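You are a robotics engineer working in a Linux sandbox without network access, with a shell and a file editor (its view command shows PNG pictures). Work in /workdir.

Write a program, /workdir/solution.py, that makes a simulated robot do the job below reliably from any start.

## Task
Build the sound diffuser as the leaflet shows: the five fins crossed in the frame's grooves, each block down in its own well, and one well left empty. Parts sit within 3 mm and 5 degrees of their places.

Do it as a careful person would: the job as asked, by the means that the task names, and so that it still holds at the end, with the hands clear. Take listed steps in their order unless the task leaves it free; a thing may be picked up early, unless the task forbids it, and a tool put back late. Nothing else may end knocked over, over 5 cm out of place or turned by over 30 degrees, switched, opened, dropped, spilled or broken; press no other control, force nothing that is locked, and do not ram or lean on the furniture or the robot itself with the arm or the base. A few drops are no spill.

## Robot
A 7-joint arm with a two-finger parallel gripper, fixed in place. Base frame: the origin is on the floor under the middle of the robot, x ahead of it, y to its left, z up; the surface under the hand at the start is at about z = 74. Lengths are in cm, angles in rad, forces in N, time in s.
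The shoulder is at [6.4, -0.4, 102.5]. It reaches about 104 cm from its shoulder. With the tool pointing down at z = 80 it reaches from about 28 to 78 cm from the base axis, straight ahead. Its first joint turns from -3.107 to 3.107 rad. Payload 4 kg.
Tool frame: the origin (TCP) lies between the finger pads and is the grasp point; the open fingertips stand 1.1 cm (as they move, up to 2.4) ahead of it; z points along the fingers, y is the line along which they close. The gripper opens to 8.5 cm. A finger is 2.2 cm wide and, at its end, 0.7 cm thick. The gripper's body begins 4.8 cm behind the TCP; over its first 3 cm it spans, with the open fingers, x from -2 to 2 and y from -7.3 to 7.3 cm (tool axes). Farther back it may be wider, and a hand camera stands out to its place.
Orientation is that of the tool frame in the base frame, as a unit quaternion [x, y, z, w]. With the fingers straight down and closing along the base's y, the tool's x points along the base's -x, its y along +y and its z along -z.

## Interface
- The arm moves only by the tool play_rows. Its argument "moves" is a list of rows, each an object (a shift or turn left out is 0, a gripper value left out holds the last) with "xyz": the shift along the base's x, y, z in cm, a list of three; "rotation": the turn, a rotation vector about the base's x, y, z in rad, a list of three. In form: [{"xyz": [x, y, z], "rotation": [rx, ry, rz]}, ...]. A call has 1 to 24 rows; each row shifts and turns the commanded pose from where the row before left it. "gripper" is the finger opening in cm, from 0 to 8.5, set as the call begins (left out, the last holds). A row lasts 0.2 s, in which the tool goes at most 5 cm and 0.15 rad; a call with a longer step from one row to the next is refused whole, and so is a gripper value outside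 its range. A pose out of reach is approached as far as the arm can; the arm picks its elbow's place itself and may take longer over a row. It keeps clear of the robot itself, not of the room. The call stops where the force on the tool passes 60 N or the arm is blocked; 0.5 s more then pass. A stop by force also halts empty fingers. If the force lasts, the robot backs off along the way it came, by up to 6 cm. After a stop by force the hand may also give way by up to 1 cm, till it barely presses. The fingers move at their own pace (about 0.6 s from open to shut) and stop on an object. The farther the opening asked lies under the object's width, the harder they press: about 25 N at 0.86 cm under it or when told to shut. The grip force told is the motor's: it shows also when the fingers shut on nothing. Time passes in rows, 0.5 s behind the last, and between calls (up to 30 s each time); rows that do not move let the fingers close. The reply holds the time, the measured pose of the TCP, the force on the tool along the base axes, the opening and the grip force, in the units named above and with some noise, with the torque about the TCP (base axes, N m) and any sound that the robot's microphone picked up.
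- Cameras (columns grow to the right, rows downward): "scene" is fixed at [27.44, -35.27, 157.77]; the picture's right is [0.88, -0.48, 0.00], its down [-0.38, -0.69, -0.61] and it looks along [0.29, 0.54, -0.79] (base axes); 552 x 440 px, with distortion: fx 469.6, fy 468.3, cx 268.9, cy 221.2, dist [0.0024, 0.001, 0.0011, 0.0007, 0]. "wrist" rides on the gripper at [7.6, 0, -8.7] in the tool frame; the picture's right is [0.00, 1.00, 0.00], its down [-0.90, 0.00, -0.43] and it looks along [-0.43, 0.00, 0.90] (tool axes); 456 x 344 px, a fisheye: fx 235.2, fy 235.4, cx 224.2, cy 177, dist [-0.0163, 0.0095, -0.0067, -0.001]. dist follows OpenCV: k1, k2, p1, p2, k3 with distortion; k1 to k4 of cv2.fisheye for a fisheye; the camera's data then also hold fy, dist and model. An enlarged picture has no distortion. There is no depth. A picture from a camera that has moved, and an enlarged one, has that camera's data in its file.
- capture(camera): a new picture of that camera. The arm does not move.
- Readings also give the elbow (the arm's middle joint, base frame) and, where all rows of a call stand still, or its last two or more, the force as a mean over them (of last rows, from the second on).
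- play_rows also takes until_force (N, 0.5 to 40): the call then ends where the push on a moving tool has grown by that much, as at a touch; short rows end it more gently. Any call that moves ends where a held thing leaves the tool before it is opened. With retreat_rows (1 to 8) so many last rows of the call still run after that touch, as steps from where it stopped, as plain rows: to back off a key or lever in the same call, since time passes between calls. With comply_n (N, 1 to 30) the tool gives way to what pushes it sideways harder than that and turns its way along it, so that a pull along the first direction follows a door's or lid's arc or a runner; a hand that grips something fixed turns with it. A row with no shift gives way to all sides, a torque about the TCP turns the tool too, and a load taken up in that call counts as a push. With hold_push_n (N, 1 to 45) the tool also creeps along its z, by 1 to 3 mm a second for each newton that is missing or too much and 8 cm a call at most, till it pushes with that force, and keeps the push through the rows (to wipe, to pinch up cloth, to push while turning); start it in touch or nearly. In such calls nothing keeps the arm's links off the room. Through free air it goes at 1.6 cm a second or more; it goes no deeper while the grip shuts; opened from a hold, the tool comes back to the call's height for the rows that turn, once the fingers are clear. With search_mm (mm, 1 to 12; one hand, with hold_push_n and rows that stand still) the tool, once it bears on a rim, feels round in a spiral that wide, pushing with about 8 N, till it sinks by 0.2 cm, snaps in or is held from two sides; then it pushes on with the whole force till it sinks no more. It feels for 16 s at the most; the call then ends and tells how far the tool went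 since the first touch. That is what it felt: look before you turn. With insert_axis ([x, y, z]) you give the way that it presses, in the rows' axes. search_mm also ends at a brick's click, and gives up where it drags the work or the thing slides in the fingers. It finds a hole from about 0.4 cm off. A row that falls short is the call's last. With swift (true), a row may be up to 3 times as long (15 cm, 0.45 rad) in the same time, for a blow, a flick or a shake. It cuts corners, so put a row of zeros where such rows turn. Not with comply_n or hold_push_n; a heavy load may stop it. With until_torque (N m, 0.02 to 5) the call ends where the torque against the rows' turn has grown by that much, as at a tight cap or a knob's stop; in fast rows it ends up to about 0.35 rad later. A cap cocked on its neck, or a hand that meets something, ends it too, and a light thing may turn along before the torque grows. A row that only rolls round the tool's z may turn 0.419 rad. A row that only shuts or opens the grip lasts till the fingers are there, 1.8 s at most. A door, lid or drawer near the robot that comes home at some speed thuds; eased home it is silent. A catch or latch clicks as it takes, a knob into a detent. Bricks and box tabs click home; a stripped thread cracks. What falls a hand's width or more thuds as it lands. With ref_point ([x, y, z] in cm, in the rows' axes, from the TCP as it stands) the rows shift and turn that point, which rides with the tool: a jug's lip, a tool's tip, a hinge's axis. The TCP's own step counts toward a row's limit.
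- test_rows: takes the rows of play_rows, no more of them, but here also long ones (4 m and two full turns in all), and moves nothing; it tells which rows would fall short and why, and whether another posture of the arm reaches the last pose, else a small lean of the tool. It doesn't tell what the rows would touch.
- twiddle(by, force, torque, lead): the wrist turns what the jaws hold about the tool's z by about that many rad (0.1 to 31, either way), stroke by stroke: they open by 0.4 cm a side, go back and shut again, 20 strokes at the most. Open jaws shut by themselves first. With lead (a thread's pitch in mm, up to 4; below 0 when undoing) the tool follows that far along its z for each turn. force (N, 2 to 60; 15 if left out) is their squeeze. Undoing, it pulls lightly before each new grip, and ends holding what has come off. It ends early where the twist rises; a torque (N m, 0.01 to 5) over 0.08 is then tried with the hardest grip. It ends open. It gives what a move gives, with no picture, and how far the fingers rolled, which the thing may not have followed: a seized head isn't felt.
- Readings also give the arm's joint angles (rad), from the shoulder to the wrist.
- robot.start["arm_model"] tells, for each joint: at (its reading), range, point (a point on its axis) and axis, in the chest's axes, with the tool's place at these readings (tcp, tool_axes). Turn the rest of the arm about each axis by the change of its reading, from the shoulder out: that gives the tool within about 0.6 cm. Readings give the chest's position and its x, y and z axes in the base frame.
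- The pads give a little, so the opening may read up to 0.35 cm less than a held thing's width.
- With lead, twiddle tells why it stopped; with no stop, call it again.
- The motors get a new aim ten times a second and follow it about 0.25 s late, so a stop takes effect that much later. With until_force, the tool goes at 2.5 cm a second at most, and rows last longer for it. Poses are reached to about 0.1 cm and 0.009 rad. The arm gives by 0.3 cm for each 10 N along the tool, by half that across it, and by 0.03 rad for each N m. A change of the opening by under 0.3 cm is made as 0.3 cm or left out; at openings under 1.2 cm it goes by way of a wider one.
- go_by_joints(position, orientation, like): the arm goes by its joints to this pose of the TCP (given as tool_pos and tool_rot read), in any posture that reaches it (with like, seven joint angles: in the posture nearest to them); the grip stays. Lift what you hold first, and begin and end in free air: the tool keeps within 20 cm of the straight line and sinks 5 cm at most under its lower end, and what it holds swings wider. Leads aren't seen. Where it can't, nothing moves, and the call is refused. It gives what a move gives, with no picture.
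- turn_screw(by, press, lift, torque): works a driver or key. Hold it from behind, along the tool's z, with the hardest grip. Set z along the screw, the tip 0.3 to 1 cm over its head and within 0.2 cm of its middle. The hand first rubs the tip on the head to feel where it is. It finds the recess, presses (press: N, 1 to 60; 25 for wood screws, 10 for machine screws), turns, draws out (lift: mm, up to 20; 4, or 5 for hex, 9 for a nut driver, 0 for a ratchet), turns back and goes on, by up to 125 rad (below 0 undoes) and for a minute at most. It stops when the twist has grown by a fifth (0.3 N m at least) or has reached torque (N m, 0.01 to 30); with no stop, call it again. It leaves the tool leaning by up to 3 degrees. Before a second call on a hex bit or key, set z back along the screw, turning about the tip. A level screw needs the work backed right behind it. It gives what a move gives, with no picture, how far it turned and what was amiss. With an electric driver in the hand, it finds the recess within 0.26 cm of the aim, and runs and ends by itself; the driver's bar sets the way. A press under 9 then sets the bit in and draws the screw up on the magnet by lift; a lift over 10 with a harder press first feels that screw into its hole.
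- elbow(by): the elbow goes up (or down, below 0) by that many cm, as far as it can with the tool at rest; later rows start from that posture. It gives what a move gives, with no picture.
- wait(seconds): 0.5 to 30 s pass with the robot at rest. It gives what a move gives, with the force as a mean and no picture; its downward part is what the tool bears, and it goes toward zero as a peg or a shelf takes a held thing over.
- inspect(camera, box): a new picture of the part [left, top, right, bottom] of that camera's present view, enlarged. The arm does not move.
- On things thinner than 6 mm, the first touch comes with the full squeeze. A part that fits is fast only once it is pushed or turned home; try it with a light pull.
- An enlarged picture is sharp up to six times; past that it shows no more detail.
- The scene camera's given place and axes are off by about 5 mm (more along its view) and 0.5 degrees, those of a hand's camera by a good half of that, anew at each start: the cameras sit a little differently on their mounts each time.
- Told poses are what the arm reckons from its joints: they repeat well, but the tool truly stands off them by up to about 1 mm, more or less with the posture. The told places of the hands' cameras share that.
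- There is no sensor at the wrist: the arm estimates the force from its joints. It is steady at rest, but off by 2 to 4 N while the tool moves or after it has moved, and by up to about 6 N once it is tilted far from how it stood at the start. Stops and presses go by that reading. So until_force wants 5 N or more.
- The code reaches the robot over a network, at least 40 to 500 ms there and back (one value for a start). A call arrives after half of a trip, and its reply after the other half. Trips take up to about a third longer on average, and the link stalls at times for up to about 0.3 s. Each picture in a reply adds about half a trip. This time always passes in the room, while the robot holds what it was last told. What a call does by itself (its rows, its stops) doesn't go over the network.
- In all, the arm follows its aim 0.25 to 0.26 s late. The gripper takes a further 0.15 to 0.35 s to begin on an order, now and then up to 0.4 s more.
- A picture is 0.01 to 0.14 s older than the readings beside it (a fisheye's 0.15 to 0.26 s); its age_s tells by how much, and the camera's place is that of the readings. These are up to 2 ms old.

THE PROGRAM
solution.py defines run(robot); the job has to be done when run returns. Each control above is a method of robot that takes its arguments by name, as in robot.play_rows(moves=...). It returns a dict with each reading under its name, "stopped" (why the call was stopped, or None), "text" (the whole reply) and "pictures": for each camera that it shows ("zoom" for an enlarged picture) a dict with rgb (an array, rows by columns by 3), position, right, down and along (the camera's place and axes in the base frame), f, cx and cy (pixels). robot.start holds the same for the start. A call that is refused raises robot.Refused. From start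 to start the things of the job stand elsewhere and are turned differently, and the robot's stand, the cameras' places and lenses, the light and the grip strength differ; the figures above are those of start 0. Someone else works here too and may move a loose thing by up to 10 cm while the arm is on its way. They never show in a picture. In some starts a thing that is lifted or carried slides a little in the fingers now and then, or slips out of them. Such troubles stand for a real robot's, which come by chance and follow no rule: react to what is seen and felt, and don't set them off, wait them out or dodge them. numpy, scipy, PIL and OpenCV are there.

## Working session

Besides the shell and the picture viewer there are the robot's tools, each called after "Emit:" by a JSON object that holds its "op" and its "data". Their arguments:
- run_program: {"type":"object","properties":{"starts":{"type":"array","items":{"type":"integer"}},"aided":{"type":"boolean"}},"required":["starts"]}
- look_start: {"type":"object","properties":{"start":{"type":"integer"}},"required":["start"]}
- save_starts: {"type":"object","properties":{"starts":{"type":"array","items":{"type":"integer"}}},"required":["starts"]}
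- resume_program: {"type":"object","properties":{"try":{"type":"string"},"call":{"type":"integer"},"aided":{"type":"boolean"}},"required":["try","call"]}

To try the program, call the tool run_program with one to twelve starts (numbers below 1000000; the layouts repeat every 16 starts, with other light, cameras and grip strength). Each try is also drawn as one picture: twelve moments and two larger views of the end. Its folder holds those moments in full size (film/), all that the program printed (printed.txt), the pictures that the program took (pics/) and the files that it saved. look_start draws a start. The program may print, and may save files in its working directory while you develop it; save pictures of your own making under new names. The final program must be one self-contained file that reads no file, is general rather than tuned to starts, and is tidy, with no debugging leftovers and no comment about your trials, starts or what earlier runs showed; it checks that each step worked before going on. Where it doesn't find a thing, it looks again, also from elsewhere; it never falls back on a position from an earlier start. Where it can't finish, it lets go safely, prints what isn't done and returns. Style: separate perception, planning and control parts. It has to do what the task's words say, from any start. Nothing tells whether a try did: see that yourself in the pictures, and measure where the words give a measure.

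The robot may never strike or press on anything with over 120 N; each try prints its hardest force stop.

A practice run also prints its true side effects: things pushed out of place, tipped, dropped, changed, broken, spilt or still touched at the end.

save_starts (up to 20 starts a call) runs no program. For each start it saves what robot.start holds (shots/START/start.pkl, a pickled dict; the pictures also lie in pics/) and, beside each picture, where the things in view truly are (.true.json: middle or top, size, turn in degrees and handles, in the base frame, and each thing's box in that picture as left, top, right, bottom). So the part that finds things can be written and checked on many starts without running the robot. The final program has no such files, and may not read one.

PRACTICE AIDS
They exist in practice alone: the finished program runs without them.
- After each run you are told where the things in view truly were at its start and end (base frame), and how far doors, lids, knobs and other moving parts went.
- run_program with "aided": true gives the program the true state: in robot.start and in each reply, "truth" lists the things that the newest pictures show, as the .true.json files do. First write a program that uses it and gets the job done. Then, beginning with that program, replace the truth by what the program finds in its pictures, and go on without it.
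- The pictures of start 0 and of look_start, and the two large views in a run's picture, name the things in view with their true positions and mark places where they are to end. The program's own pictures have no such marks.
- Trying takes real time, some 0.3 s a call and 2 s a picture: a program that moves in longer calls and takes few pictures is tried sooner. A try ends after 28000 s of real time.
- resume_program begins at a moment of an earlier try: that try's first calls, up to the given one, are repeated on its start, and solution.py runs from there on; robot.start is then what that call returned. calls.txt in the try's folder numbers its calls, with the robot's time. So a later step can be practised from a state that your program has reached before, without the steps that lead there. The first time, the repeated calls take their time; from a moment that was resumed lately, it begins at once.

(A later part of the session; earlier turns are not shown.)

```bash
cd /workdir; python3 dev/sm.py '023*'; tail -60 runs/023_start208/notes.txt | cut -c1-200; wc -l /tmp/reg_?.txt
```

```text
023_start208 calls 869 time 2899 cpu 410 frame 0.70/0.79 scene 0.75/0.82 held 0.61/0.67 settle -0.07/-0.02 sits 0.66/0.70 there 0.04/0.68 2v 0
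     [11/16]~ l~ l-10 s s s c c-7 c-7 <one of the cream parts is not where it was [call 305]> [11/9] c o o o t7 t-7 t15 <the part slipped out of the fingers [call 507]> [11/3] t-38x.1 b15 <the part slipped out of the fingers [call 585]> [11/2] b15 b-30 <the part slipped out of the fingers [call 648]> [11/1] <found no way to take the part for the brown block (2, 1) [call 675]> [11/1] <found no way to take the part for the brown block (2, 1) [call 702]> [11/1] <found no way to take the part for the brown block (2, 1) [call 729]> [11/1] <found no way to take the part for the brown block (2, 1) [call 756]> [11/1] <found no way to take the part for the brown block (2, 1) [call 783]> [11/1] <found no way to take the part for the brown block (2, 1) [call 810]> [11/1] <found no way to take the part for the brown block (2, 1) [call 837]> [11/1] <gave up on the brown block (2, 1). Not done: brown block (2, 1). [call>
023_start209 calls 577 time 1784 cpu 176 frame 0.59/0.82 scene 0.80/0.82 held 0.60/0.69 settle -0.07/-0.03 sits 0.60/0.72 there 0.48/0.73 2v 0
     [11/16] l~ l-10 s s s c c c o o o t t7 t15x.1 b15 b-30
023_start210 calls 598 time 2837 cpu 481 frame 0.57/0.72 scene 0.80/0.83 held 0.48/0.60 settle -0.07/-0.03 sits 0.49/0.66 there 0.44/0.69 2v 0
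     [11/16] [21/16] l l s-10 s10@-4 s40~ c c-7 c-15 o o o t t t7 b7 b15x.1
023_start211 calls 729 time 3385 cpu 912 frame 0.63/0.77 scene 0.77/0.81 held 0.51/0.67 settle -0.10/-0.03 sits 0.57/0.68 there 0.32/0.65 2v 2
     [11/16] l <the part slipped out of the fingers [call 52]> [11/16] [21/16] l@2P [11/16]~ l <the part slipped out of the fingers [call 160]> [11/16]~ l-10@-4 l@-5P l-10@6 s s s c c-15 c60P~ c-7 o o o-7 t t t b b7
023_start212 calls 586 time 1977 cpu 208 frame 0.74/0.81 scene 0.78/0.81 held 0.61/0.68 settle -0.07/-0.03 sits 0.61/0.70 there 0.35/0.69 2v 0
     [11/16] l~ l-10 s s s c c7 c-15 o o o7 t7 t7 <the part slipped out of the fingers [call 446]> [11/4] t7~ t15 b15 b-38
023_start213 calls 555 time 1739 cpu 182 frame 0.71/0.81 scene 0.80/0.83 held 0.60/0.70 settle -0.09/-0.03 sits 0.64/0.72 there 0.56/0.69 2v 0
     [11/16] l l-10 s s s c c c-7 o o o7 t7 t t15 b15 b-38
023_start214 calls 574 time 2026 cpu 201 frame 0.58/0.82 scene 0.78/0.81 held 0.59/0.69 settle -0.07/-0.03 sits 0.58/0.70 there 0.43/0.66 2v 0
     [11/16] l~ l-10 s s s c c7~ c-38 o o o t t7 t15 b15x.1 b-30
023_start215 calls 609 time 2968 cpu 467 frame 0.68/0.79 scene 0.77/0.81 held 0.59/0.68 settle -0.07/-0.03 sits 0.61/0.69 there 0.36/0.69 2v 0
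     [11/16] [21/16] l l s s s-20 c c-7 c-15 o o o t7 t t b7 <the part slipped out of the fingers [call 521]> [11/2] b b15
023_start216 calls 615 time 2263 cpu 217 frame 0.69/0.80 scene 0.76/0.80 held 0.57/0.69 settle -0.12/-0.03 sits 0.63/0.69 there 0.43/0.63 2v 0
     [11/16] l l s s s-10 c c c-22 o o ox.1 t t t7 b7 b-38 <the part slipped out of the fingers [call 550]> [11/1] b-38
023_start217 calls 559 time 1943 cpu 203 frame 0.68/0.82 scene 0.81/0.83 held 0.57/0.69 settle -0.09/-0.03 sits 0.63/0.72 there 0.37/0.66 2v 0
     [11/16] l~ l s10 s-20 s40~ c-7 c-7 c-15 o o o t7 t15 t b b-30
023_start218 calls 562 time 1954 cpu 200 frame 0.60/0.82 scene 0.76/0.80 held 0.58/0.68 settle -0.08/-0.03 sits 0.54/0.70 there 0.41/0.67 2v 1
     [11/16] l~ l-10 s s s c c-7 c-7 o o o t t7 t15 b15 b-75P b
023_start219 calls 566 time 1845 cpu 195 frame 0.67/0.77 scene 0.79/0.81 held 0.54/0.63 settle -0.11/-0.03 sits 0.61/0.69 there 0.34/0.70 2v 0
     [11/16] l l s s s c c-15 c-15 o o o-38 t7 t t7 b7 b15x.1
      there? brown 0.63 0.51 112 [-0.01  0.28  0.48]
      stopped: stopped in row 5: the held thing left the tool; the commanded pose is now the measured one [0.3 1.6 0.9] [0.06 0.  ]
!! brown block (1, 2): the part slipped out of the fingers [call 585]
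    sits brown block (1, 2) [0.11 0.09 0.22] [ 4.48 11.39  3.54] 0.04 348 11
survey 11 2 clutter 44 spots 92
    brown [71.7  45.05 80.18] 0 0.42
    brown [71.54 37.4  80.18] 0 0.51
brown block (1, 2) brown [71.54 37.4  80.18] pitch 15 at [-0.38  0.    4.8 ] cost 1.0  
      frame [-0.08  0.03 -0.06] [ 0.3  -0.23  1.04] 0.86 66 scene [-0.02  0.02 -0.  ] 0.81 118
    held [-0.16  0.05  0.29] [ 21.65  -2.66 -11.29] 0.64 138 3
      frame [ 0.01 -0.04  0.04] [-0.24 -0.3  -1.05] 0.86 52 scene [-0.02  0.01 -0.  ] 0.8 116
    held [ 0.1  -0.03 -0.03] [ -0.04 -28.07   0.95] 0.61 126 3
        miss [ 8.21 -1.47  9.4  -2.69]
        miss [-1.79 -2.47 -0.6  -3.69]
        miss [ 8.55 -3.69  9.39 -4.55]
        miss [ -1.45 -11.69  -0.61 -12.55]
        miss [ 1.55 -4.69  2.39 -5.55]
      settle 5 0.055
      stopped: stopped in row 15: the force on the tool changed by as much as was asked; the commanded po [0.7 1.1 2.9] [0.07 0.01]
    down 0 [2.4  2.38 2.37 2.35] [0.7 1.1 2.9]
      frame [-0.1  0.  -0. ] [1.49 0.92 1.13] 0.85 76 scene [-0.02  0.01 -0.01] 0.81 117
    sits brown block (1, 2) [-0.08 -0.13  0.1 ] [-7.91 -5.23 12.95] 0.68 78 2
brown block (2, 1) brown [71.7  45.05 80.18] pitch -30 at [0.74 0.   4.57] cost 1.4  
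      there? brown 0.59 0.42 114 [0.05 0.09 0.04]
      SOUND heard: thud
      stopped: stopped in row 20: the held thing left the tool; the commanded pose is now the measured on [-0.6  0.8 -0.8] [0.07 0.  ]
!! brown block (2, 1): the part slipped out of the fingers [call 648]
    sits brown block (2, 1) [ 0.13 -0.03  0.15] [-0.01 11.34 -0.56] 0.02 243 11
survey 11 1 clutter 46 spots 92
    brown [77.41 37.83 76.83] 90 0.51
!! brown block (2, 1): found no way to take the part for the brown block (2, 1) [call 675]
    sits brown block (2, 1) [ 0.13 -0.06  0.1 ] [3.26 7.87 1.06] 0.02 240 11
survey 11 1 clutter 45 spots 92
    brown [77.43 37.72 76.83] 90 0.5
!! brown block (2, 1): found no way to take the part for the brown block (2, 1) [call 702]
    sits brown block (2, 1) [ 0.09 -0.01  0.08] [-0.47  6.1   2.27] 0.02 239 11
survey 11 1 clutter 45 spots 92
    brown [77.43 37.71 76.83] 90 0.52
!! brown block (2, 1): found no way to take the part for the brown block (2, 1) [call 729]
    sits brown block (2, 1) [ 0.1  -0.02  0.11] [0.49 6.32 1.38] 0.02 241 11
survey 11 1 clutter 45 spots 92
    brown [77.4  37.83 76.83] 90 0.5
!! brown block (2, 1): found no way to take the part for the brown block (2, 1) [call 756]
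    sits brown block (2, 1) [ 0.13 -0.03  0.11] [-0.82  8.33  1.97] 0.02 241 11
survey 11 1 clutter 45 spots 92
    brown [77.42 37.74 76.83] 90 0.51
!! brown block (2, 1): found no way to take the part for the brown block (2, 1) [call 783]
    sits brown block (2, 1) [ 0.12 -0.06  0.06] [0.97 3.34 3.05] 0.02 238 11
survey 11 1 clutter 46 spots 92
    brown [77.4  37.78 76.83] 90 0.51
!! brown block (2, 1): found no way to take the part for the brown block (2, 1) [call 810]
    sits brown block (2, 1) [ 0.12 -0.02  0.13] [0.42 6.14 2.85] 0.02 240 11
survey 11 1 clutter 45 spots 92
    brown [77.42 37.75 76.83] 90 0.51
!! brown block (2, 1): found no way to take the part for the brown block (2, 1) [call 837]
    sits brown block (2, 1) [ 0.14 -0.04  0.1 ] [0.43 7.79 1.26] 0.02 243 11
survey 11 1 clutter 44 spots 92
    brown [77.43 37.72 76.83] 90 0.51
!! Stopped: gave up on the brown block (2, 1). Not done: brown block (2, 1). [call 864]
calls 869 time 2899 cpu 410
  31 /tmp/reg_a.txt
  27 /tmp/reg_b.txt
  58 total
```

View /workdir/runs/023_start208/film.png

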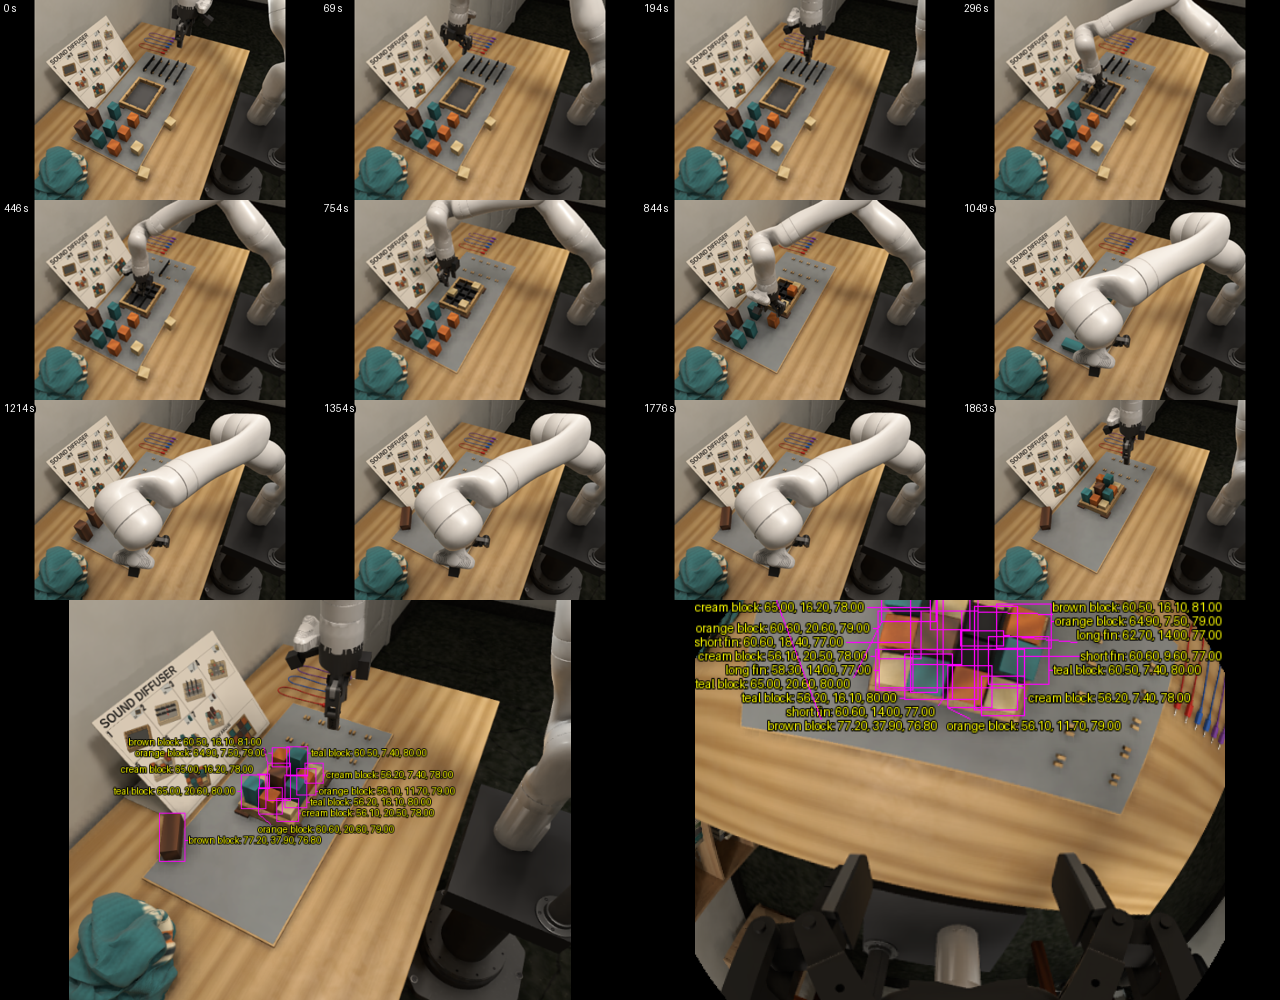

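```bash
cd /workdir; cat src/p5_planning.py
```

```text
# ======================================================================================================
# Planning: reach, routes and viewpoints
# ======================================================================================================

DOWN = np.diag([1.0, -1.0, -1.0])
LONGEST_SPAN = 72.2             # from the shoulder to the wrist
SAG = 1.2                       # room left under a part, in case it slides down in the fingers on its way


@dataclass
class Room:
    """What is known to stand on the table."""
    frame: np.ndarray
    leaflet: np.ndarray = None
    loose: list = field(default_factory=list)
    placed: dict = field(default_factory=dict)      # the part in each slot that is done
    clips: list = field(default_factory=list)
    clutter: list = field(default_factory=list)     # boxes that are only known roughly
    bare_spots: list = field(default_factory=list)

    def home(self):
        return home_pose(bearing(self.frame[:3, 3]))

    def track(self, frame):
        """Follows the frame, with what is in it, where the board has slid."""
        level = pose(frame[:3, 3] * [1, 1, 0] + self.frame[:3, 3] * Z, turn(heading(frame[:3, 0]) * Z))
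        slide, self.frame = level @ inverse(self.frame), level
        self.placed = {slot: replace(part, pose=slide @ part.pose) for slot, part in self.placed.items()}

    def parts(self, but=None):
        return [part.box for part in [*self.loose, *self.placed.values()] if part is not but]

    def walls(self):
        return [box.moved(self.frame) for box in WALLS]

    def solids(self, but=None):
        leaflet = [] if self.leaflet is None else [LEAFLET.hull.grown(0.5).moved(self.leaflet)]
        level = [box.moved(self.frame) for box in (TABLE, BOARD, FLOOR)]
        return level + self.walls() + leaflet + self.clips + self.parts(but)


def hand_rotation(fingers, yaw):
    """The hand with its fingers along a direction, and its camera toward yaw once it is swung upright."""
    return turn(swing(-Z, unit(fingers))) @ turn(yaw * Z) @ DOWN


def hand_yaw(tool):
    return heading(turn(swing(tool[:3, 2], -Z)) @ tool[:3, 0])


def wrist(tool):
    return tool[:3, 3] - HAND_LENGTH * tool[:3, 2]


def bearing(point):
    return heading(point - SHOULDER)


def strain(tool, slack=0.0):
    """How awkward a pose is for the arm with its elbow up: 0 at ease, infinite out of reach."""
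    span = np.linalg.norm(wrist(tool) - SHOULDER)
    if not 29 < span <= LONGEST_SPAN:
        return np.inf
    along = (wrist(tool) - SHOULDER) / span
    side = unit(np.cross(Z, along))
    droop = np.arccos((FOREARM ** 2 + span ** 2 - UPPER_ARM ** 2) / (2 * FOREARM * span))
    forearm = turn(droop * side) @ along
    kink = swing(forearm, tool[:3, 2])
    bend = np.linalg.norm(kink)
    hinge = kink / bend if bend > 0.5 else turn(kink) @ side        # a nearly straight wrist may hinge any way
    twist, roll = np.arccos(np.clip([hinge @ side, -hinge @ tool[:3, 1]], -1, 1))
    if twist > 1.9 + 5 * slack or bend > 1.88 + slack or roll > 2.8 + slack:
        return np.inf
    return float(ramp(span, 69, 75) + ramp(twist, 0.8, 3) + 2 * ramp(bend, 0.7, 0.4) + ramp(roll, 2.0, 3.5))


def drawn_in(tool):
    """The pose, moved toward the base as far as the arm's length demands."""
    out = wrist(tool) - SHOULDER
    level = np.sqrt(max((LONGEST_SPAN - 0.01) ** 2 - out[2] ** 2, 0))
    return shifted(tool, -max(0, np.hypot(*out[:2]) - level) * unit(out * [1, 1, 0]))


def steps(start, end, length, angle):
    """Poses from start to end; the hand turns the way round that keeps the last joint off its stops."""
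    bearings = [bearing(wrist(tool)) for tool in (start, end)]
    yaw = hand_yaw(start)
    roll = wrap(hand_yaw(end) - bearings[1]) - wrap(yaw - bearings[0]) + wrap(bearings[1] - bearings[0])
    ends = [swing(-Z, tool[:3, 2]) for tool in (start, end)]
    way, tilt = end[:3, 3] - start[:3, 3], ends[1] - ends[0]
    count = int(np.ceil(max(np.linalg.norm(way) / length, (abs(roll) + np.linalg.norm(tilt)) / angle, 1)))
    return [pose(start[:3, 3] + share * way, turn(ends[0] + share * tilt) @ turn((yaw + share * roll) * Z) @ DOWN)
            for share in np.arange(1, count + 1) / count]


def home_pose(azimuth):
    return pose(SHOULDER + [44 * np.cos(azimuth), 44 * np.sin(azimuth), 2], hand_rotation(-Z, azimuth))


def low_route(start, end, boxes, solids, clutter, bearable):
    """The lowest way up, across and down on which the boxes keep clear, as three lists of poses; or None."""
    def column(tool, height):
        top = shifted(tool, max(0, height - tool[2, 3]) * Z)
        return [tool, *map(drawn_in, steps(tool, top, 2.0, 1.0))]

    at_ends = np.minimum(gaps(boxes, solids, [start, end]) - 0.1, 0.25)
    inside = home_pose(bearing((start[:3, 3] + end[:3, 3]) / 2))
    for stops, height in itertools.product(([], [inside]), min(start[2, 3], end[2, 3]) + np.arange(0, 32, 2)):
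        up, down = column(start, height), column(end, height)[::-1]
        corners = [up[-1], *(shifted(stop, (height - stop[2, 3]) * Z) for stop in stops), down[0]]
        across = [drawn_in(tool) for a, b in zip(corners, corners[1:]) for tool in steps(a, b, 2.5, 0.13)]
        sagged = [shifted(tool, -SAG * Z) for tool in (up[-1], *across)]
        if (gaps(boxes, solids + clutter, sagged, 1.5).min() > 1.2
                and gaps(boxes, solids, up).min() > at_ends[0] and gaps(boxes, solids, down).min() > at_ends[1]
                and all(strain(tool, 0.14) < bearable for tool in across + down)):
            return [up[1:], across, down[1:]]
    return None


def plan_route(start, end, boxes, room, but=None):
    """The legs of a clear route for the boxes of the hand and its load, if need be by way of home; or None."""
    solids = room.solids(but)
    for bearable, corners in itertools.product((1.5, 9), ([start, end], [start, room.home(), end])):
        routes = [low_route(a, b, boxes, solids, room.clutter, bearable) for a, b in zip(corners, corners[1:])]
        if all(routes):
            return sum(routes, [])
    return None


def plan_view(eye, target, yaw, room):
    """A hand pose that looks at the target from about the eye, with the camera as near to yaw as may be."""
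    inward, options = unit((SHOULDER - eye) * [1, 1, 0] + 15 * Z), []
    rolls = np.radians(np.arange(-180, 180, 20))
    for back, steeper, roll in itertools.product(range(-4, 25, 4), (0, 0.35, 0.7), rolls):
        place = eye + back * inward
        rotation = hand_rotation((target - place) * [1 - steeper, 1 - steeper, 1], yaw + roll) @ turn(0.14 * Y)
        tool = pose(place - rotation @ CAMERA_ON_HAND[:3, 3], rotation)
        if strain(tool) < 0.7:
            options.append((strain(tool) + 0.4 * abs(roll) + 0.08 * abs(back) + steeper, tool))
    for _, tool in sorted(options, key=lambda option: option[0]):
        if gaps(hand_boxes(FULL_OPENING), room.solids() + room.clutter, [tool])[0] > 2:
            return tool
    return None


# ======================================================================================================
# Planning: grasps and moves
# ======================================================================================================

@dataclass(frozen=True)
class Slot:
    """A place in the frame: the n-th fin of a kind, or the well (row, column) of a block."""
    kind: str
    index: tuple

    def nominal(self):
        if self.kind == "long":
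            return pose([middles(ROWS - 1)[self.index[0]], 0, -DEPTH / 2], turn(np.pi / 2 * Z))
        if self.kind == "short":
            return pose([0, middles(COLUMNS - 1)[self.index[0]], -DEPTH / 2])
        row, column = self.index
        return pose([middles(ROWS)[row], middles(COLUMNS)[column], BLOCK_LENGTH[self.kind] / 2 - DEPTH])

    def __str__(self):
        return f"{self.kind} {'fin' if self.kind in FIN_LENGTH else 'block'} {self.index}"


def slots_in_order(plan):
    fins = [Slot(kind, (n,)) for kind in FIN_LENGTH for n in range(STOCK[kind])]
    return fins + [Slot(colour, well) for colour in BLOCK_LENGTH for well in sorted(plan) if plan[well] == colour]


def symmetries(kind, flips):
    """The turns that leave a part looking the same, with or without those that turn a block end over end."""
    if kind in FIN_LENGTH:
        return [pose(), spun(np.pi * Z)]
    return [spun(flip * np.pi * X) @ spun(n * np.pi / 2 * Z) for flip in range(1 + flips) for n in range(4)]


def misplacement(part, slot, frame):
    """How far the farthest corner of a part is from where it belongs in the slot."""
    corners, goal = part.shape.hull.corners(), frame @ slot.nominal()
    return min(np.linalg.norm(carry(part.pose @ same, corners) - carry(goal, corners), axis=1).max()
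               for same in symmetries(part.kind, True))


@dataclass
class Grasp:
    tool: np.ndarray            # the hand's pose as seen from the part
    width: float                # of the part between the pads
    cost: float
    margin: float = 0.15        # the least gap that the hand may keep to other things
    square: bool = True         # whether the pads lie flat on the part, so that its pose in the hand is known

    @staticmethod
    def by_tip(tip, rotation, width, *rest):
        return Grasp(pose(tip - fingertip(width) * rotation[:, 2], rotation), width, *rest)


def upright_grasps(kind):
    """Blocks are held near their top, fins by their faces over their upper edge."""
    if kind in BLOCK_LENGTH:
        return [Grasp.by_tip([0.8 * np.sin(pitch), 0, BLOCK_LENGTH[kind] / 2 - depth], turn(-pitch * Y) @ DOWN,
                             BLOCK_WIDTH, 0.8 * abs(pitch) + 0.35 * abs(depth - 2.8))
                for pitch in np.radians(np.arange(-90, 91, 7.5)) for depth in (1.2, 1.6, 2.1, 2.7, 3.3)]
    return [Grasp.by_tip([along, 0, DEPTH / 2 - depth], turn(-pitch * Y) @ DOWN, FIN_THICKNESS,
                         1.5 * abs(pitch) + 0.2 * abs(along) + 2.1 - depth)
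            for depth in (2.1, 1.7, 1.1) for pitch in np.radians([0, -10, 10, -20, 20, -30, 30, -40, 40])
            for along in np.arange(-13, 14) * 0.45]


def edge_grasps(fin, closing, square):
    """Grasps from above over a fin's long edges, closing along a line in its own axes, the tips by its underside."""
    half, down = fin.shape.hull.half, np.cross(X, closing)
    down, grasps = down * np.sign(-down @ fin.pose[2, :3] + 1e-9), []
    for way, pitch, along, under in itertools.product((-1, 1), np.radians([0, -15, 15, -30, 30]),
                                                      np.arange(-4, 5) * half[0] / 6, (-0.3, 0.1, 0.35, 0.6)):
        rotation = np.column_stack([np.cross(way * closing, down), way * closing, down]) @ turn(pitch * Y)
        tip = along * X + (np.abs(down) @ half + under - 1.1 * abs(np.sin(pitch))) * down
        cost = 0.2 * abs(along) + 7 * abs(pitch) + 0.6 - under + 3 * (under < 0)
        grasps.append(Grasp.by_tip(tip, rotation, 2 * np.abs(closing) @ half, cost, -0.2, square))
    return grasps


def square_grasps(fin):
    """The grasps that suit a fin as it is: standing either way up, or lying about flat."""
    if lean(fin.pose[:3, 1]) < 0.15:
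        return [grasp for grasp in edge_grasps(fin, Z, True) if grasp.cost < 3.5]
    flip = spun(np.pi * X * (fin.pose[2, 2] < 0))
    return [replace(grasp, tool=flip @ grasp.tool) for grasp in upright_grasps(fin.kind)[::2]]


@dataclass
class Move:
    """One carry of a part from where it is to a slot or to a resting place."""
    part: Part
    grasp: Grasp
    origin: np.ndarray          # the part's present pose, in the one of its like turns that the grasp refers to
    goal: np.ndarray
    opening: float              # of the fingers as they come down
    cost: float
    slot: Slot = None

    def stand_off(self):
        return drawn_in(self.origin @ self.grasp.tool @ pose(-5 * Z))


def backed_off(tool, by):
    """Where the hand goes after letting go: up, or back if one finger is under the part."""
    return tool @ pose(-by * Z) if abs(tool[2, 1]) > 0.5 else shifted(tool, by * Z)


def tool_costs(tools, grasp, opening, ways, room, part):
    """The cost of each hand pose: its strain, and how near things come as the hand leaves it by the given ways."""
    def awkward(tool):
        worst = strain(tool) if tool[2, 2] < 0.1 else np.inf
        if np.isfinite(worst):
            worst = max(worst, strain(shifted(tool, 1.5 * Z)), strain(drawn_in(shifted(tool, 12 * Z)), 0.1) - 0.5)
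        return worst + 0.5 * lean(tool[:3, 2]) ** 2

    costs = np.array([awkward(tool) for tool in tools])
    fit = np.flatnonzero(np.isfinite(costs))
    if len(fit):
        swept = [tools[n] for n in fit] + [way(tools[n]) for way in ways for n in fit]
        hard, soft = (gaps(hand_boxes(opening), things, swept, 1.0).reshape(-1, len(fit)).min(0)
                      for things in (room.solids(part), room.clutter))
        costs[fit] += np.where(hard < grasp.margin, np.inf, 2 * np.maximum(0.6 - hard, 0))
        costs[fit] += 0.7 * np.maximum(0.5 - soft, 0)
    return costs


PICKING = [lambda tool: tool @ pose(-2.5 * Z), lambda tool: tool @ pose(-5 * Z), lambda tool: shifted(tool, 2.5 * Z)]
LEAVING = [lambda tool: backed_off(tool, 2.5), lambda tool: backed_off(tool, 5)]


def has_routes(move, hover, room):
    """Whether the hand can get to the part, and with it to a height over the goal."""
    grasp = move.grasp
    loaded = hand_boxes(grasp.width) + [move.part.shape.hull.moved(inverse(grasp.tool))]
    lifted = drawn_in(shifted(move.origin @ grasp.tool, 2 * Z))
    over = drawn_in(shifted(move.goal @ grasp.tool, (hover + SAG) * Z))
    return bool(plan_route(room.home(), move.stand_off(), hand_boxes(move.opening), room)
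                and plan_route(lifted, over, loaded, room, move.part))


def best_pick(part, grasp, room):
    """The cheapest way to close on a part in a grasp: its cost, the part's like pose for it, and the opening."""
    origins = [part.pose @ same for same in symmetries(part.kind, True)]
    tools, openings = [origin @ grasp.tool for origin in origins], grasp.width + np.array([1.0, 1.8])
    free = gaps(hand_boxes(grasp.width), room.solids(part), tools, 0.5) >= grasp.margin
    picks = np.full((2, len(tools)), np.inf)
    for n, extra in enumerate((0.4, 0.0)):
        picks[n, free] = extra + tool_costs(np.array(tools)[free], grasp, openings[n], PICKING, room, part)
        free = np.isfinite(picks[n])
    wide, origin = np.unravel_index(picks.argmin(), picks.shape)
    return picks.min(), origins[origin], openings[wide]


def plan_move(part, grasps, goals, hover, room, goal_cost=lambda goal, tool: 0.0):
    """The cheapest carry of a part in one of the grasps to one of the goals, or None."""
    moves = []
    for grasp in sorted(grasps, key=lambda grasp: grasp.cost):
        bound = sorted(move.cost for move in moves)[2] if len(moves) > 2 else np.inf
        if grasp.cost >= bound:
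            break
        pick, origin, opening = best_pick(part, grasp, room)
        if grasp.cost + pick >= bound:
            continue
        puts = np.array([goal_cost(goal, goal @ grasp.tool) for goal in goals], float)
        fit = np.flatnonzero(np.isfinite(puts))
        puts[fit] += tool_costs([goals[n] @ grasp.tool for n in fit], grasp, grasp.width + 0.8, LEAVING, room, part)
        if np.isfinite(puts.min()):
            moves.append(Move(part, grasp, origin, goals[puts.argmin()], opening, grasp.cost + pick + puts.min()))
    moves.sort(key=lambda move: move.cost)
    return next((move for move in moves[:5] if has_routes(move, hover, room)), None)


def plan_insertion(part, slot, room):
    """A carry straight into the slot, with the wrist camera in sight of the edge that goes in first."""
    def sight(goal, tool):
        if lean(tool[:3, 2]) > 0.72:
            return np.inf
        if part.kind in FIN_LENGTH:
            return 0.0
        eye = carry(shifted(tool, 3 * Z), CAMERA_ON_HAND[:3, 3])
        foot = carry(shifted(goal, 3 * Z), part.shape.hull.half * [1, 0, -1])
        if unit(eye - foot) @ goal[:3, 0] < 0.13:
            return np.inf
        return 0.5 * any(other.box.hides(eye, foot) for other in room.placed.values())

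    goals = [room.frame @ slot.nominal() @ same for same in symmetries(part.kind, False)]
    move = plan_move(part, upright_grasps(part.kind), goals, DEPTH + hover_height(slot, room), room, sight)
    return move and replace(move, slot=slot)


def resting_spots(part, room):
    """A few bare spots, well apart, where the arm is at ease."""
    def remoteness(spot):
        return abs(np.hypot(*(spot - SHOULDER)[:2]) - 46) + 0.15 * np.linalg.norm(spot - room.frame[:3, 3])

    things, spots = room.parts() + room.clutter + [BOARD.grown(-3.0 * (X + Y)).moved(room.frame)], []
    for spot in sorted(room.bare_spots, key=remoteness):
        if (np.hypot(*(spot - SHOULDER)[:2]) > 27 and all(np.linalg.norm(spot - other) > 8 for other in spots)
                and all(box.distance(spot) > max(7, part.shape.hull.half[0] + 3) for box in things)):
            spots.append(spot)
    return spots[:4]


def poses_at_spots(part, rotation, room, lift=0.0):
    """For each resting spot, a list of poses that differ from the rotation by turns about the vertical."""
    height = np.abs(rotation[2]) @ part.shape.hull.half + lift
    return [[pose(spot + height * Z, turn(yaw * Z) @ rotation) for yaw in np.radians(np.arange(0, 360, 30))]
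            for spot in resting_spots(part, room)]


def standing_poses(part, room):
    return poses_at_spots(part, np.eye(3), room)


def lying_poses(block, room):
    """A list of poses for each resting spot and each line that the block may lie along."""
    return [[pose(spot + BLOCK_WIDTH / 2 * Z, turn((bearing(spot) + yaw + flip) * Z) @ turn(side * np.pi / 2 * Y))
             for flip in (0, np.pi) for side in (-1, 1)]
            for spot in resting_spots(block, room) for yaw in np.radians([90, 0, 45, 135])]


def perches(fin, blocks, room):
    """Poses of a fin laid flat on a tall block, upper edge toward the robot, so that its faces can be taken."""
    space = fin.shape.hull.grown(X + Z)
    for block in sorted(blocks, key=lambda block: apart(block.pose, room.frame)[0]):
        top = block.pose[:3, 3] + (BLOCK_LENGTH[block.kind] + FIN_THICKNESS) / 2 * Z
        for yaw in bearing(top) + np.radians([0, -30, 30, -60, 60, -90, 90]):
            perch = pose(top, turn((yaw - np.pi / 2) * Z) @ turn(np.pi / 2 * X))
            if lean(block.pose[:3, 2]) < 0.02 and gaps([space.moved(perch)], room.parts(block))[0] > 0.3:
                yield [perch @ same for same in symmetries(fin.kind, False)]


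def plan_parking(part, grasps, places, room, helps=lambda part, room: True):
    """A carry to the first of the places (lists of poses) that can be reached and after which things are better."""
    for goals in places:
        move = plan_move(part, grasps, goals, 2, room)
        if move:
            rested = Part(part.kind, move.goal)
            if helps(rested, replace(room, loose=[rested] + [other for other in room.loose if other is not part])):
                return move
    return None


def plan_scoop(fin, room):
    """A carry that takes a fin as it lies, however askew, and lets it sink flat on a resting spot."""
    grasps, rotation = edge_grasps(fin, unit(np.cross(Z, fin.pose[:3, 0])) @ fin.pose[:3, :3], False), fin.pose[:3, :3]
    if fin.pose[2, 2] < -0.95:          # it stands on its head, and is let go leaning so that it lies down
        grasps, rotation = [replace(grasp, square=False) for grasp in square_grasps(fin)], turn(0.8 * np.pi * X)
    return plan_parking(fin, grasps, poses_at_spots(fin, rotation, room, 0.7), room)


def plan_clearing(part, room):
    """A carry that takes a part out of the way."""
    grasps = upright_grasps(part.kind)
    move = plan_parking(part, grasps, standing_poses(part, room), room)
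    return move or (plan_scoop(part, room) if part.kind in FIN_LENGTH
                    else plan_parking(part, grasps, lying_poses(part, room), room))


def plan_block_regrasp(block, slot, room):
    """A carry that stands a block where it can be taken for its slot, or lays it where it can be stood up."""
    def can_insert(block, room):
        return plan_insertion(block, slot, room)

    def stand_up(block, room):
        return plan_parking(block, grasps, standing_poses(block, room), room, can_insert)

    grasps = upright_grasps(block.kind)
    return stand_up(block, room) or plan_parking(block, grasps, lying_poses(block, room), room,
                                                 lambda *after: can_insert(*after) or stand_up(*after))


def plan_fin_regrasp(fin, slot, room):
    """A carry that lays a fin on a tall block, or one that prepares for that by moving such a block or the fin."""
    def perch_on(blocks, room):
        return plan_parking(fin, grasps, perches(fin, blocks, room), room,
                            lambda perched, after: plan_insertion(perched, slot, after))

    takeable = (grasp for grasp in sorted(square_grasps(fin), key=lambda grasp: grasp.cost)
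                if np.isfinite(best_pick(fin, grasp, room)[0]))
    grasps, tall = list(itertools.islice(takeable, 60)), [part for part in room.loose if part.kind in ("teal", "brown")]
    move = grasps and perch_on(tall, room)
    if not move and fin.pose[2, 3] > room.frame[2, 3] - RIM_HEIGHT - 0.3:       # not yet flat on the table
        move = plan_scoop(fin, room)
    for block in tall if grasps else ():
        move = move or plan_parking(block, upright_grasps(block.kind), standing_poses(block, room), room,
                                    lambda stood, after: perch_on([stood], after))
    return move or None


def plan_rest(part, tool, width, room):
    """A resting place for a part that is in the hand already."""
    grasp = Grasp(inverse(part.pose) @ tool, width, 0.0, -0.15)
    for goals in standing_poses(part, room) + poses_at_spots(part, part.pose[:3, :3], room, 0.3):
        costs = tool_costs([goal @ grasp.tool for goal in goals], grasp, width + 0.8, LEAVING, room, None)
        if np.isfinite(costs.min()):
            return goals[costs.argmin()]
    raise Trouble("found no resting place for the part")


def plan_next(slot, room):
    """The next carry toward filling a slot: straight in, by a resting place, or of a part that is in the way."""
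    def cheapest(moves):
        return min(filter(None, moves), key=lambda move: move.cost, default=None)

    column = SHAPES[slot.kind].hull.grown(3 * Z + 0.2).moved(room.frame @ slot.nominal())
    in_the_way = [part for part in room.loose if gaps([column], [part.box])[0] < 0]
    alike = [part for part in room.loose if part.kind == slot.kind]
    parts = [part for part in alike if part in in_the_way] or alike
    if not parts:
        raise Trouble(f"found no part for the {slot}")
    regrasp = plan_fin_regrasp if slot.kind in FIN_LENGTH else plan_block_regrasp
    move = (cheapest(plan_clearing(part, room) for part in in_the_way if part not in parts)
            or cheapest(plan_insertion(part, slot, room) for part in parts)
            or cheapest(regrasp(part, slot, room) for part in parts))
    nearness = {other: gaps([part.box for part in parts], [other.box], horizon=4.0)[0] for other in room.loose}
    for other in sorted(nearness, key=nearness.get):
        if not move and other not in parts and nearness[other] < 4.0:
            move = plan_clearing(other, room)
    if not move:
        raise Trouble(f"found no way to take the part for the {slot}")
    return move


def centred(held, grasp):
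    """A part's pose in the hand once the pads have closed on it, which centres it and turns its faces to theirs."""
    normal = held[:3, :3] @ grasp.tool[:3, 1]
    return pose(held[:3, 3] * [1, 0, 1], turn(swing(normal, Y)) @ held[:3, :3])


def hover_height(slot, room):
    """How far over the rim a part must be to clear the blocks around its slot."""
    around = SHAPES[slot.kind].hull.moved(room.frame @ slot.nominal())
    tops = [part.box.corners()[:, 2].max() for part in room.placed.values() if gaps([around], [part.box])[0] < 2]
    return max(tops + [room.frame[2, 3]]) - room.frame[2, 3] + 1.0


def play_offset(slot, room):
    """How far the middle of a slot lies off its nominal place, given how the fins sit within their play."""
    def offset(kind, n):
        fin = Slot(kind, (n,))
        if fin not in room.placed:
            return np.zeros(3)
        return np.clip((inverse(room.frame) @ room.placed[fin].pose - fin.nominal())[:3, 3], -0.12, 0.12)

    if slot.kind == "long":
        return np.zeros(3)
    if slot.kind == "short":
        offsets = np.array([np.zeros(3), offset("long", 0), offset("long", 1)])
        return np.array([offsets[1:, 0].mean(), (offsets[:, 1].min() + offsets[:, 1].max()) / 2, 0])
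    row, column = slot.index
    return ((offset("long", row - 1) + offset("long", row)) * X
            + (offset("short", column - 1) + offset("short", column)) * Y) / 2


def tight_passes(kind, attempt):
    """The spans of depth over which a part is swayed so that it finds its gaps: at the rim, and where fins cross."""
    if kind in BLOCK_LENGTH:
        return [(-0.3, 0.7)] if attempt else []
    return [(-0.3, 0.7), (1.0, 2.0)] if kind == "short" else [(-0.3, 0.7)]
```

```bash
cd /workdir; cat /tmp/reg_a.txt /tmp/reg_b.txt; cat dev/t13.py; sed -n 30,80p dev/lib.py; cat src/p2_models.py
```

```text
020_start100:0 11 5/5   54s
020_start101:0 11 5/5   472s
020_start102:0 11 5/5   479s
020_start102:1 11 3/3  s e[ 0.15 -0.1  -0.14] t121/127 s0.44 128s
020_start102:2 11 1/1  s e[-0.08  0.19 -0.29] t180/180 s0.48 55s
020_start102:3 11 1/1  s e[ 0.09  0.24 -0.09] t90/90 s0.58 28s
020_start104:0 11 5/5   286s
020_start105:0 11 5/5   273s
020_start106:0 11 5/5   159s
020_start107:0 11 5/5   137s
020_start108:0 11 5/5  s e[ 0.12 -0.38 -0.04] t0/0 s0.57 | s e[ 0.17 -0.32 -0.04] t0/0 s0.54 108s
020_start109:0 11 5/5   64s
020_start110:0 11 5/5   106s
020_start111:0 11 5/5   77s
021_start103:0 11 5/5   112s
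021_start112:0 11 5/5   74s
021_start113:0 11 5/5   51s
021_start113:1 11 4/4  l e[ 0.06 -0.11 -0.06] t8/3 s0.46 47s
021_start114:0 11 5/5   75s
021_start115:0 11 5/5   67s
021_start118:0 11 5/5   67s
021_start119:0 11 5/5   60s
021_start121:0 11 5/5   61s
022_start128:0 11 5/5   60s
022_start129:0 11 5/5   36s
022_start130:0 11 5/5   51s
022_start130:1 11 2/2   13s
022_start131:0 11 5/5   68s
022_start131:1 11 1/1   8s
022_start132:0 11 5/5   53s
022_start133:0 11 5/5   50s
015_start1:0 11 5/5   48s
015_start1:1 11 5/5  l e[ 0.14 -0.06 -0.1 ] t90/90 s0.50 1204s
015_start1:2 11 5/5  l e[ 0.1  -0.07 -0.02] t89/91 s0.51 762s
015_start1:3 11 3/3   74s
015_start1:4 11 3/3   109s
015_start15:0 11 5/5   70s
015_start15:1 21 5/5   182s
015_start15:2 11 4/4  l e[ 0.21 -0.04 -0.48] t100/115 s0.51 92s
015_start15:3 21 4/4  l e[ 0.17 -0.01 -0.41] t100/115 s0.50 104s
015_start15:4 11 4/4  l e[ 0.2   0.02 -0.5 ] t112/129 s0.48 46s
015_start15:5 21 4/4  l e[ 0.07 -0.02 -0.07] t130/129 s0.50 82s
015_start3:0 11 5/5   70s
015_start3:1 11 5/5  l e[ 0.13 -0.11 -0.01] t90/90 s0.59 67s
015_start3:2 11 4/4  l e[ 0.02 -0.13 -0.01] t90/90 s0.58 40s
015_start3:3 11 4/4  l e[ 0.03 -0.13 -0.01] t90/90 s0.59 35s
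015_start3:4 11 4/4  l e[ 0.04 -0.11 -0.01] t90/90 s0.58 29s
015_start7:0 11 5/5   57s
015_start7:1 11 5/5   52s
015_start7:2 11 1/1  s e[ 0.14  0.04 -0.19] t109/117 s0.58 8s
016_start1:0 11 5/5   44s
016_start1:1 11 5/5   52s
016_start1:2 11 4/4   48s
016_start15:0 11 5/5   60s
016_start15:1 21 5/5   101s
016_start15:2 11 3/3  s e[ 0.12 -0.15  0.12] t7/8 s0.50 27s
016_start15:3 11 1/1   8s
016_start3:0 11 5/5   46s
exec(open('/workdir/dev/lib.py').read())
import json
PLAN={}
for r,row in zip((2,1,0),('tcbo','ob.t','ctoc')):
    for c,k in zip((3,2,1,0),row):
        if k!='.': PLAN[r,c]={x[0]:x for x in BLOCK_LENGTH}[k]
for n in range(16):
    tr=json.load(open(glob.glob(f'/workdir/shots/{n}/pics/*scene*.true.json')[0])); tr=tr if isinstance(tr,list) else tr.get('things',tr)
    fins=[t['centre'] for t in tr if 'fin' in t['name']]; F=pose([max(f[0] for f in fins)-9,fins[0][1]+24,78.3])
    room=Room(F,F@pose([18.2,0,-3.7],turn(-np.pi/2*Z)@turn(np.radians(60)*X))@pose(14.85*Y))
    room.bare_spots=carry(F,lattice(np.arange(-32,-21,3),np.arange(-33,34,3),[-4.3]).reshape(-1,3))
    for t in tr:
        k=t['name'].split()[0]
        if k not in SHAPES: continue
        R=turn(np.radians(t['yaw'])*Z)
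        if t['tilt']>40: R=R@turn(np.radians(t['tilt'])*Y); print('   lying',k,t['centre'],t['yaw'],t['tilt'])
        room.loose.append(Part(k,pose(t['centre'],R)))
    out=[]; t0=time.time(); tool=home_pose(0)
    try:
      for slot in slots_in_order(PLAN):
        for i in range(4):
            m=plan_next(slot,room); g=m.grasp.tool
            out.append(f"{m.part.kind[0]}{np.degrees(np.arcsin(g[0,2])):.0f}"+(f'@{carry(g,2.3*Z)[0]:.1f}' if m.part.kind in FIN_LENGTH else '')+('' if m.slot else 'P')+(f"({m.cost:.1f})" if m.cost>2 else ''))

            room.loose.remove(m.part)
            if m.slot: room.placed[slot]=Part(m.part.kind,m.goal); break
            room.loose.append(Part(m.part.kind,m.goal))
    except Trouble as e: out.append(str(e))
    print(n,F[:2,3],round(time.time()-t0),' '.join(out))
def load(f):
    L=pickle.load(open(f,'rb'))
    fins=[t['centre'] for t in L[0][3] if 'fin' in t['name']]
    return L,pose([max(f[0] for f in fins)-9,fins[0][1]+24,78.1])
def truth_blocks(L):
    d={}
    for t,p,r,tr in L:
        for x in tr or []:
            if 'block' in x['name']: d[(x['name'],tuple(np.round(x['centre'],0)))]=x
    return list(d.values())
def calib(L,F):
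    return calibrate_mount([WV(p,None,8.5) for t,p,r,tr in L if t=='frame'],shifted(F,.15*Z))[:2]

def WV(p,mount,opening):
    told=View(p).camera; tool=told@inverse(CAMERA_ON_HAND)
    return View(p,mount,[b.grown(.2).moved(tool) for b in finger_boxes(round(opening,1))+HAND_BODY[:1]])
def _un(x):
    if isinstance(x,tuple) and len(x)==3 and x[0]=='@':
        cls=globals()[x[1]]; d={k:_un(v) for k,v in x[2].items()}
        if cls is Room: d['placed']={Slot(k[0],tuple(k[1])):v for k,v in d['placed'].items()}
        if cls is Slot: d['index']=tuple(d['index'])
        return cls(**d)
    if isinstance(x,dict): return {k:_un(v) for k,v in x.items()}
    if isinstance(x,list): return [_un(v) for v in x]
    return x
def _view(d):
    v=View.__new__(View); v.__dict__.update(d); v.rgb=v.rgb.astype(np.float32); v.hand=[Box(*b) for b in v.hand]; v.likeness={}; return v
def rundir(k): return sorted(glob.glob(f'/workdir/runs/{k}'))[-1]
def log(k,tag=None): return [(t,[_view(d) for d in vs],_un(e),tr,n) for t,vs,e,tr,n in pickle.load(open(rundir(k)+'/log.pkl','rb')) if tag in (None,t)]
def calls(k): return pickle.load(open(rundir(k)+'/calls.pkl','rb'))
def note(*a): pass
def keep(*a): pass
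COL={'teal':(255,255,0),'orange':(0,140,255),'brown':(255,0,255),'cream':(255,255,255),'dark':(0,160,0)}
def lk(v): return np.clip(sum(v.likeness[k][...,None]*np.array(c) for k,c in COL.items())*v.clear[...,None]+40*(1-v.clear[...,None]),0,255).astype(np.uint8)
# ======================================================================================================
# Models of the kit and the hand
# ======================================================================================================

TABLE_HEIGHT = 74.0             # roughly; the frame's rim gives the exact height
BOARD_THICKNESS = 0.9
RIM_HEIGHT = 3.4                # of the frame, over the board
DEPTH = 2.6                     # of the wells, and the height of a fin
PITCH, GROOVE, GROOVE_DEPTH, WALL = 4.45, 0.55, 0.5, 0.7
FIN_THICKNESS = 0.4
ROWS, COLUMNS = 3, 4            # along the frame's x and y
INSIDE = np.array([ROWS * PITCH - FIN_THICKNESS, COLUMNS * PITCH - FIN_THICKNESS]) / 2
OUTSIDE = INSIDE + GROOVE_DEPTH + WALL
BLOCK_WIDTH = 3.9
BLOCK_LENGTH = {"cream": 4.6, "orange": 6.6, "teal": 8.6, "brown": 10.6}    # in the leaflet's order
FIN_LENGTH = {"long": 18.1, "short": 13.65}
STOCK = {"long": 2, "short": 3, "cream": 3, "orange": 3, "teal": 3, "brown": 2}
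ROUNDING, BLOCK_ROUNDING = 0.03, 0.1        # radii of the edges


def middles(count):
    """Places of so many things in a centred row, one pitch apart."""
    return (np.arange(count) - (count - 1) / 2) * PITCH


class Shape:
    """A solid made of boxes, with points along its outer edges and the normals of the faces that meet there."""

    def __init__(self, boxes, colour, spacing, rounding=ROUNDING, keep=None):
        self.boxes, self.colour, self.rounding = boxes, colour, rounding
        corners = np.concatenate([box.corners() for box in boxes])
        self.hull = Box.between(corners.min(0), corners.max(0))
        rows = [row for box in boxes for row in self._edge_points(box, spacing)]
        point, along, one, other, span = (np.array(column) for column in zip(*rows))
        outer = np.ones(len(point), bool) if keep is None else keep(point, along)
        for box in boxes:
            for side in (one - other, other - one):
                outer &= box.distance(point + 0.02 * side) > 0
        self.point, self.along, self.one, self.other, self.span = (
            column[outer] for column in (point, along, one, other, span))

    @staticmethod
    def _edge_points(box, spacing):
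        for axis, first, second in itertools.product(range(3), (-1, 1), (-1, 1)):
            along, one, other = np.roll(np.eye(3), -axis, 0) * [[1], [first], [second]]
            length = 2 * box.half[axis] - 0.24
            count = max(3, round(length / spacing))
            for share in (np.arange(count) + 0.5) / count - 0.5:
                point = box.centre + (one + other) * box.half + along * share * length
                yield point, along, one, other, max(length / count, 0.25)


def frame_shape():
    """The frame. Its origin is in the middle at the height of the rim; its y runs along the long side."""
    boxes = []
    for axis, count in ((0, COLUMNS), (1, ROWS)):
        order = [axis, 1 - axis, 2]
        inside, outside, width = INSIDE[axis], OUTSIDE[axis], OUTSIDE[1 - axis]
        ends = [-width + WALL, *np.add.outer(middles(count - 1), [-GROOVE / 2, GROOVE / 2]).ravel(), width - WALL]
        for side in (-1, 1):
            spans = [([side * (outside - WALL), -width, -RIM_HEIGHT], [side * outside, width, 0])]
            spans += [([side * inside, a, -RIM_HEIGHT], [side * (outside - WALL), b, 0])
                      for a, b in zip(ends[::2], ends[1::2])]
            boxes += [Box.between(np.array(low)[order], np.array(high)[order]) for low, high in spans]
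    return Shape(boxes, "wood", 0.6, keep=lambda point, along: point[:, 2] > -1.8)


NOTCHES = {"long": (middles(COLUMNS - 1), 1), "short": (middles(ROWS - 1), -1)}     # where, and open up or down


def fin_shape(kind):
    """A fin, with its x along its length and its z up as it sits in the frame."""
    length, half, (notches, side) = FIN_LENGTH[kind] / 2, FIN_THICKNESS / 2, NOTCHES[kind]
    ends = [-length, *np.add.outer(notches, [-GROOVE / 2, GROOVE / 2]).ravel(), length]
    boxes = [Box.between([-length, -half, 0], [length, half, -side * DEPTH / 2])]
    boxes += [Box.between([a, -half, 0], [b, half, side * DEPTH / 2]) for a, b in zip(ends[::2], ends[1::2])]
    return Shape(boxes, "black", 0.45)


def block_shape(colour):
    """A block, with its z along its length."""
    box = Box(pose(), np.array([BLOCK_WIDTH, BLOCK_WIDTH, BLOCK_LENGTH[colour]]) / 2)
    return Shape([box], "pale" if colour == "cream" else colour, 0.55, BLOCK_ROUNDING)


FRAME = frame_shape()
WALLS = [Box.between([*(side * OUTSIDE), 0], [*np.where(axis, side * INSIDE, -side * OUTSIDE), -RIM_HEIGHT])
         for side in (-1, 1) for axis in ([True, False], [False, True])]
CAVITY = Box.between([*-INSIDE, -DEPTH], [*INSIDE, 0])
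FLOOR = Box.between([*(-OUTSIDE - 1), -RIM_HEIGHT], [*(OUTSIDE + 1), -DEPTH])       # with the stops at the corners
TABLE = Box.between([-60, -90, -RIM_HEIGHT - BOARD_THICKNESS], [60, 90, -20])
BOARD = Box.between([-17, -35, -RIM_HEIGHT - BOARD_THICKNESS], [17, 35, -RIM_HEIGHT])       # seen from the frame
CLIPS = [Box(pose([side * 5.5, 0, -0.8]), np.array([0.65, 0.9, 0.55])) for side in (-1, 1)]  # seen from their fin
LEAFLET = Shape([Box.between([-21, -14.85, -0.1], [21, 14.85, 0]),          # the sheet, x to the right and y up
                 Box.between([5.7, -13.7, 0], [14.45, -6.9, 0.06])], "white", 1.0)      # its drawing from above
PRINTED_TINTS = {"cream": (0.15, 0.32), "orange": (0.55, 0.52), "teal": (-0.45, 0.0), "brown": (0.34, 0.2),
                 "empty": (0.03, 0.05)}
SHAPES = {**{kind: fin_shape(kind) for kind in FIN_LENGTH}, **{kind: block_shape(kind) for kind in BLOCK_LENGTH}}

SHOULDER = np.array([6.0, 0, 102.5])
UPPER_ARM, FOREARM, HAND_LENGTH = 42.08, 31.43, 30.95
FULL_OPENING = 8.5
CAMERA_ON_HAND = pose([7.62, 0, -8.69], np.array([[0, 1, 0], [-0.9028, 0, -0.43], [-0.43, 0, 0.9028]]).T)


def fingertip(opening):
    """How far the fingertips stand ahead of the TCP; they swing forward on their links as they close."""
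    return np.sqrt(5.75 ** 2 - (3.7 - (FULL_OPENING - opening) / 2) ** 2) - 3.3


def link(start, end, width, thickness):
    """A box from one (y, z) point of the tool frame to another."""
    start, end = np.array([0, *start]), np.array([0, *end])
    along = unit(end - start)
    return Box(pose((start + end) / 2, np.column_stack([X, np.cross(along, X), along])),
               np.array([width, thickness, np.linalg.norm(end - start)]) / 2)


@lru_cache(None)
def finger_boxes(opening):
    """The pads and their links in the tool frame."""
    gap, tip, boxes = opening / 2, fingertip(opening), []
    elbow = (5.5 + 0.7 * np.sqrt(opening / FULL_OPENING), -6.35 - 2.4 * opening / FULL_OPENING)
    for side in (-1, 1):
        flip = np.array([side, 1])
        boxes += [Box.between([-1.1, side * gap, tip - 3.8], [1.1, side * (gap + 0.75), tip]),
                  link(flip * (gap + 0.75, tip - 1.7), flip * (gap + 2.5, tip - 4.9), 2.0, 1.0),
                  Box.between([-1.95, side * (gap + 0.1), tip - 5.3], [1.95, side * (gap + 1.5), tip - 3.8]),
                  link(flip * (gap + 0.77, tip - 4.45), flip * (1.32, -7.75), 3.9, 1.3),
                  link(flip * (gap + 2.57, tip - 4.6), flip * elbow, 2.8, 1.2),
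                  link(flip * (3.0, -8.35), flip * elbow, 2.8, 1.4)]
    return boxes


HAND_BODY = [Box.between([-3.0, -4.2, -9], [3.0, 4.2, -6.3]),           # the palm
             Box.between([-3.9, -3.9, -15], [3.9, 3.9, -9]),
             Box.between([-4.6, -4.6, -35], [4.6, 4.6, -15]),
             Box.between([-6.5, -2.2, -13], [-3, 2.2, -7.8]),
             Box.between([3, -4.8, -18], [8.2, 4.8, -11.5]),
             Box(CAMERA_ON_HAND @ pose(-1.3 * Z), np.array([1.8, 1.8, 1.6]))]


def hand_boxes(opening):
    return finger_boxes(round(opening, 1)) + HAND_BODY


def limb(start, end, radius):
    """A box around a link of the arm."""
    return Box(pose((start + end) / 2, turn(swing(Z, unit(end - start)))),
               radius + Z * np.linalg.norm(end - start) / 2)
```

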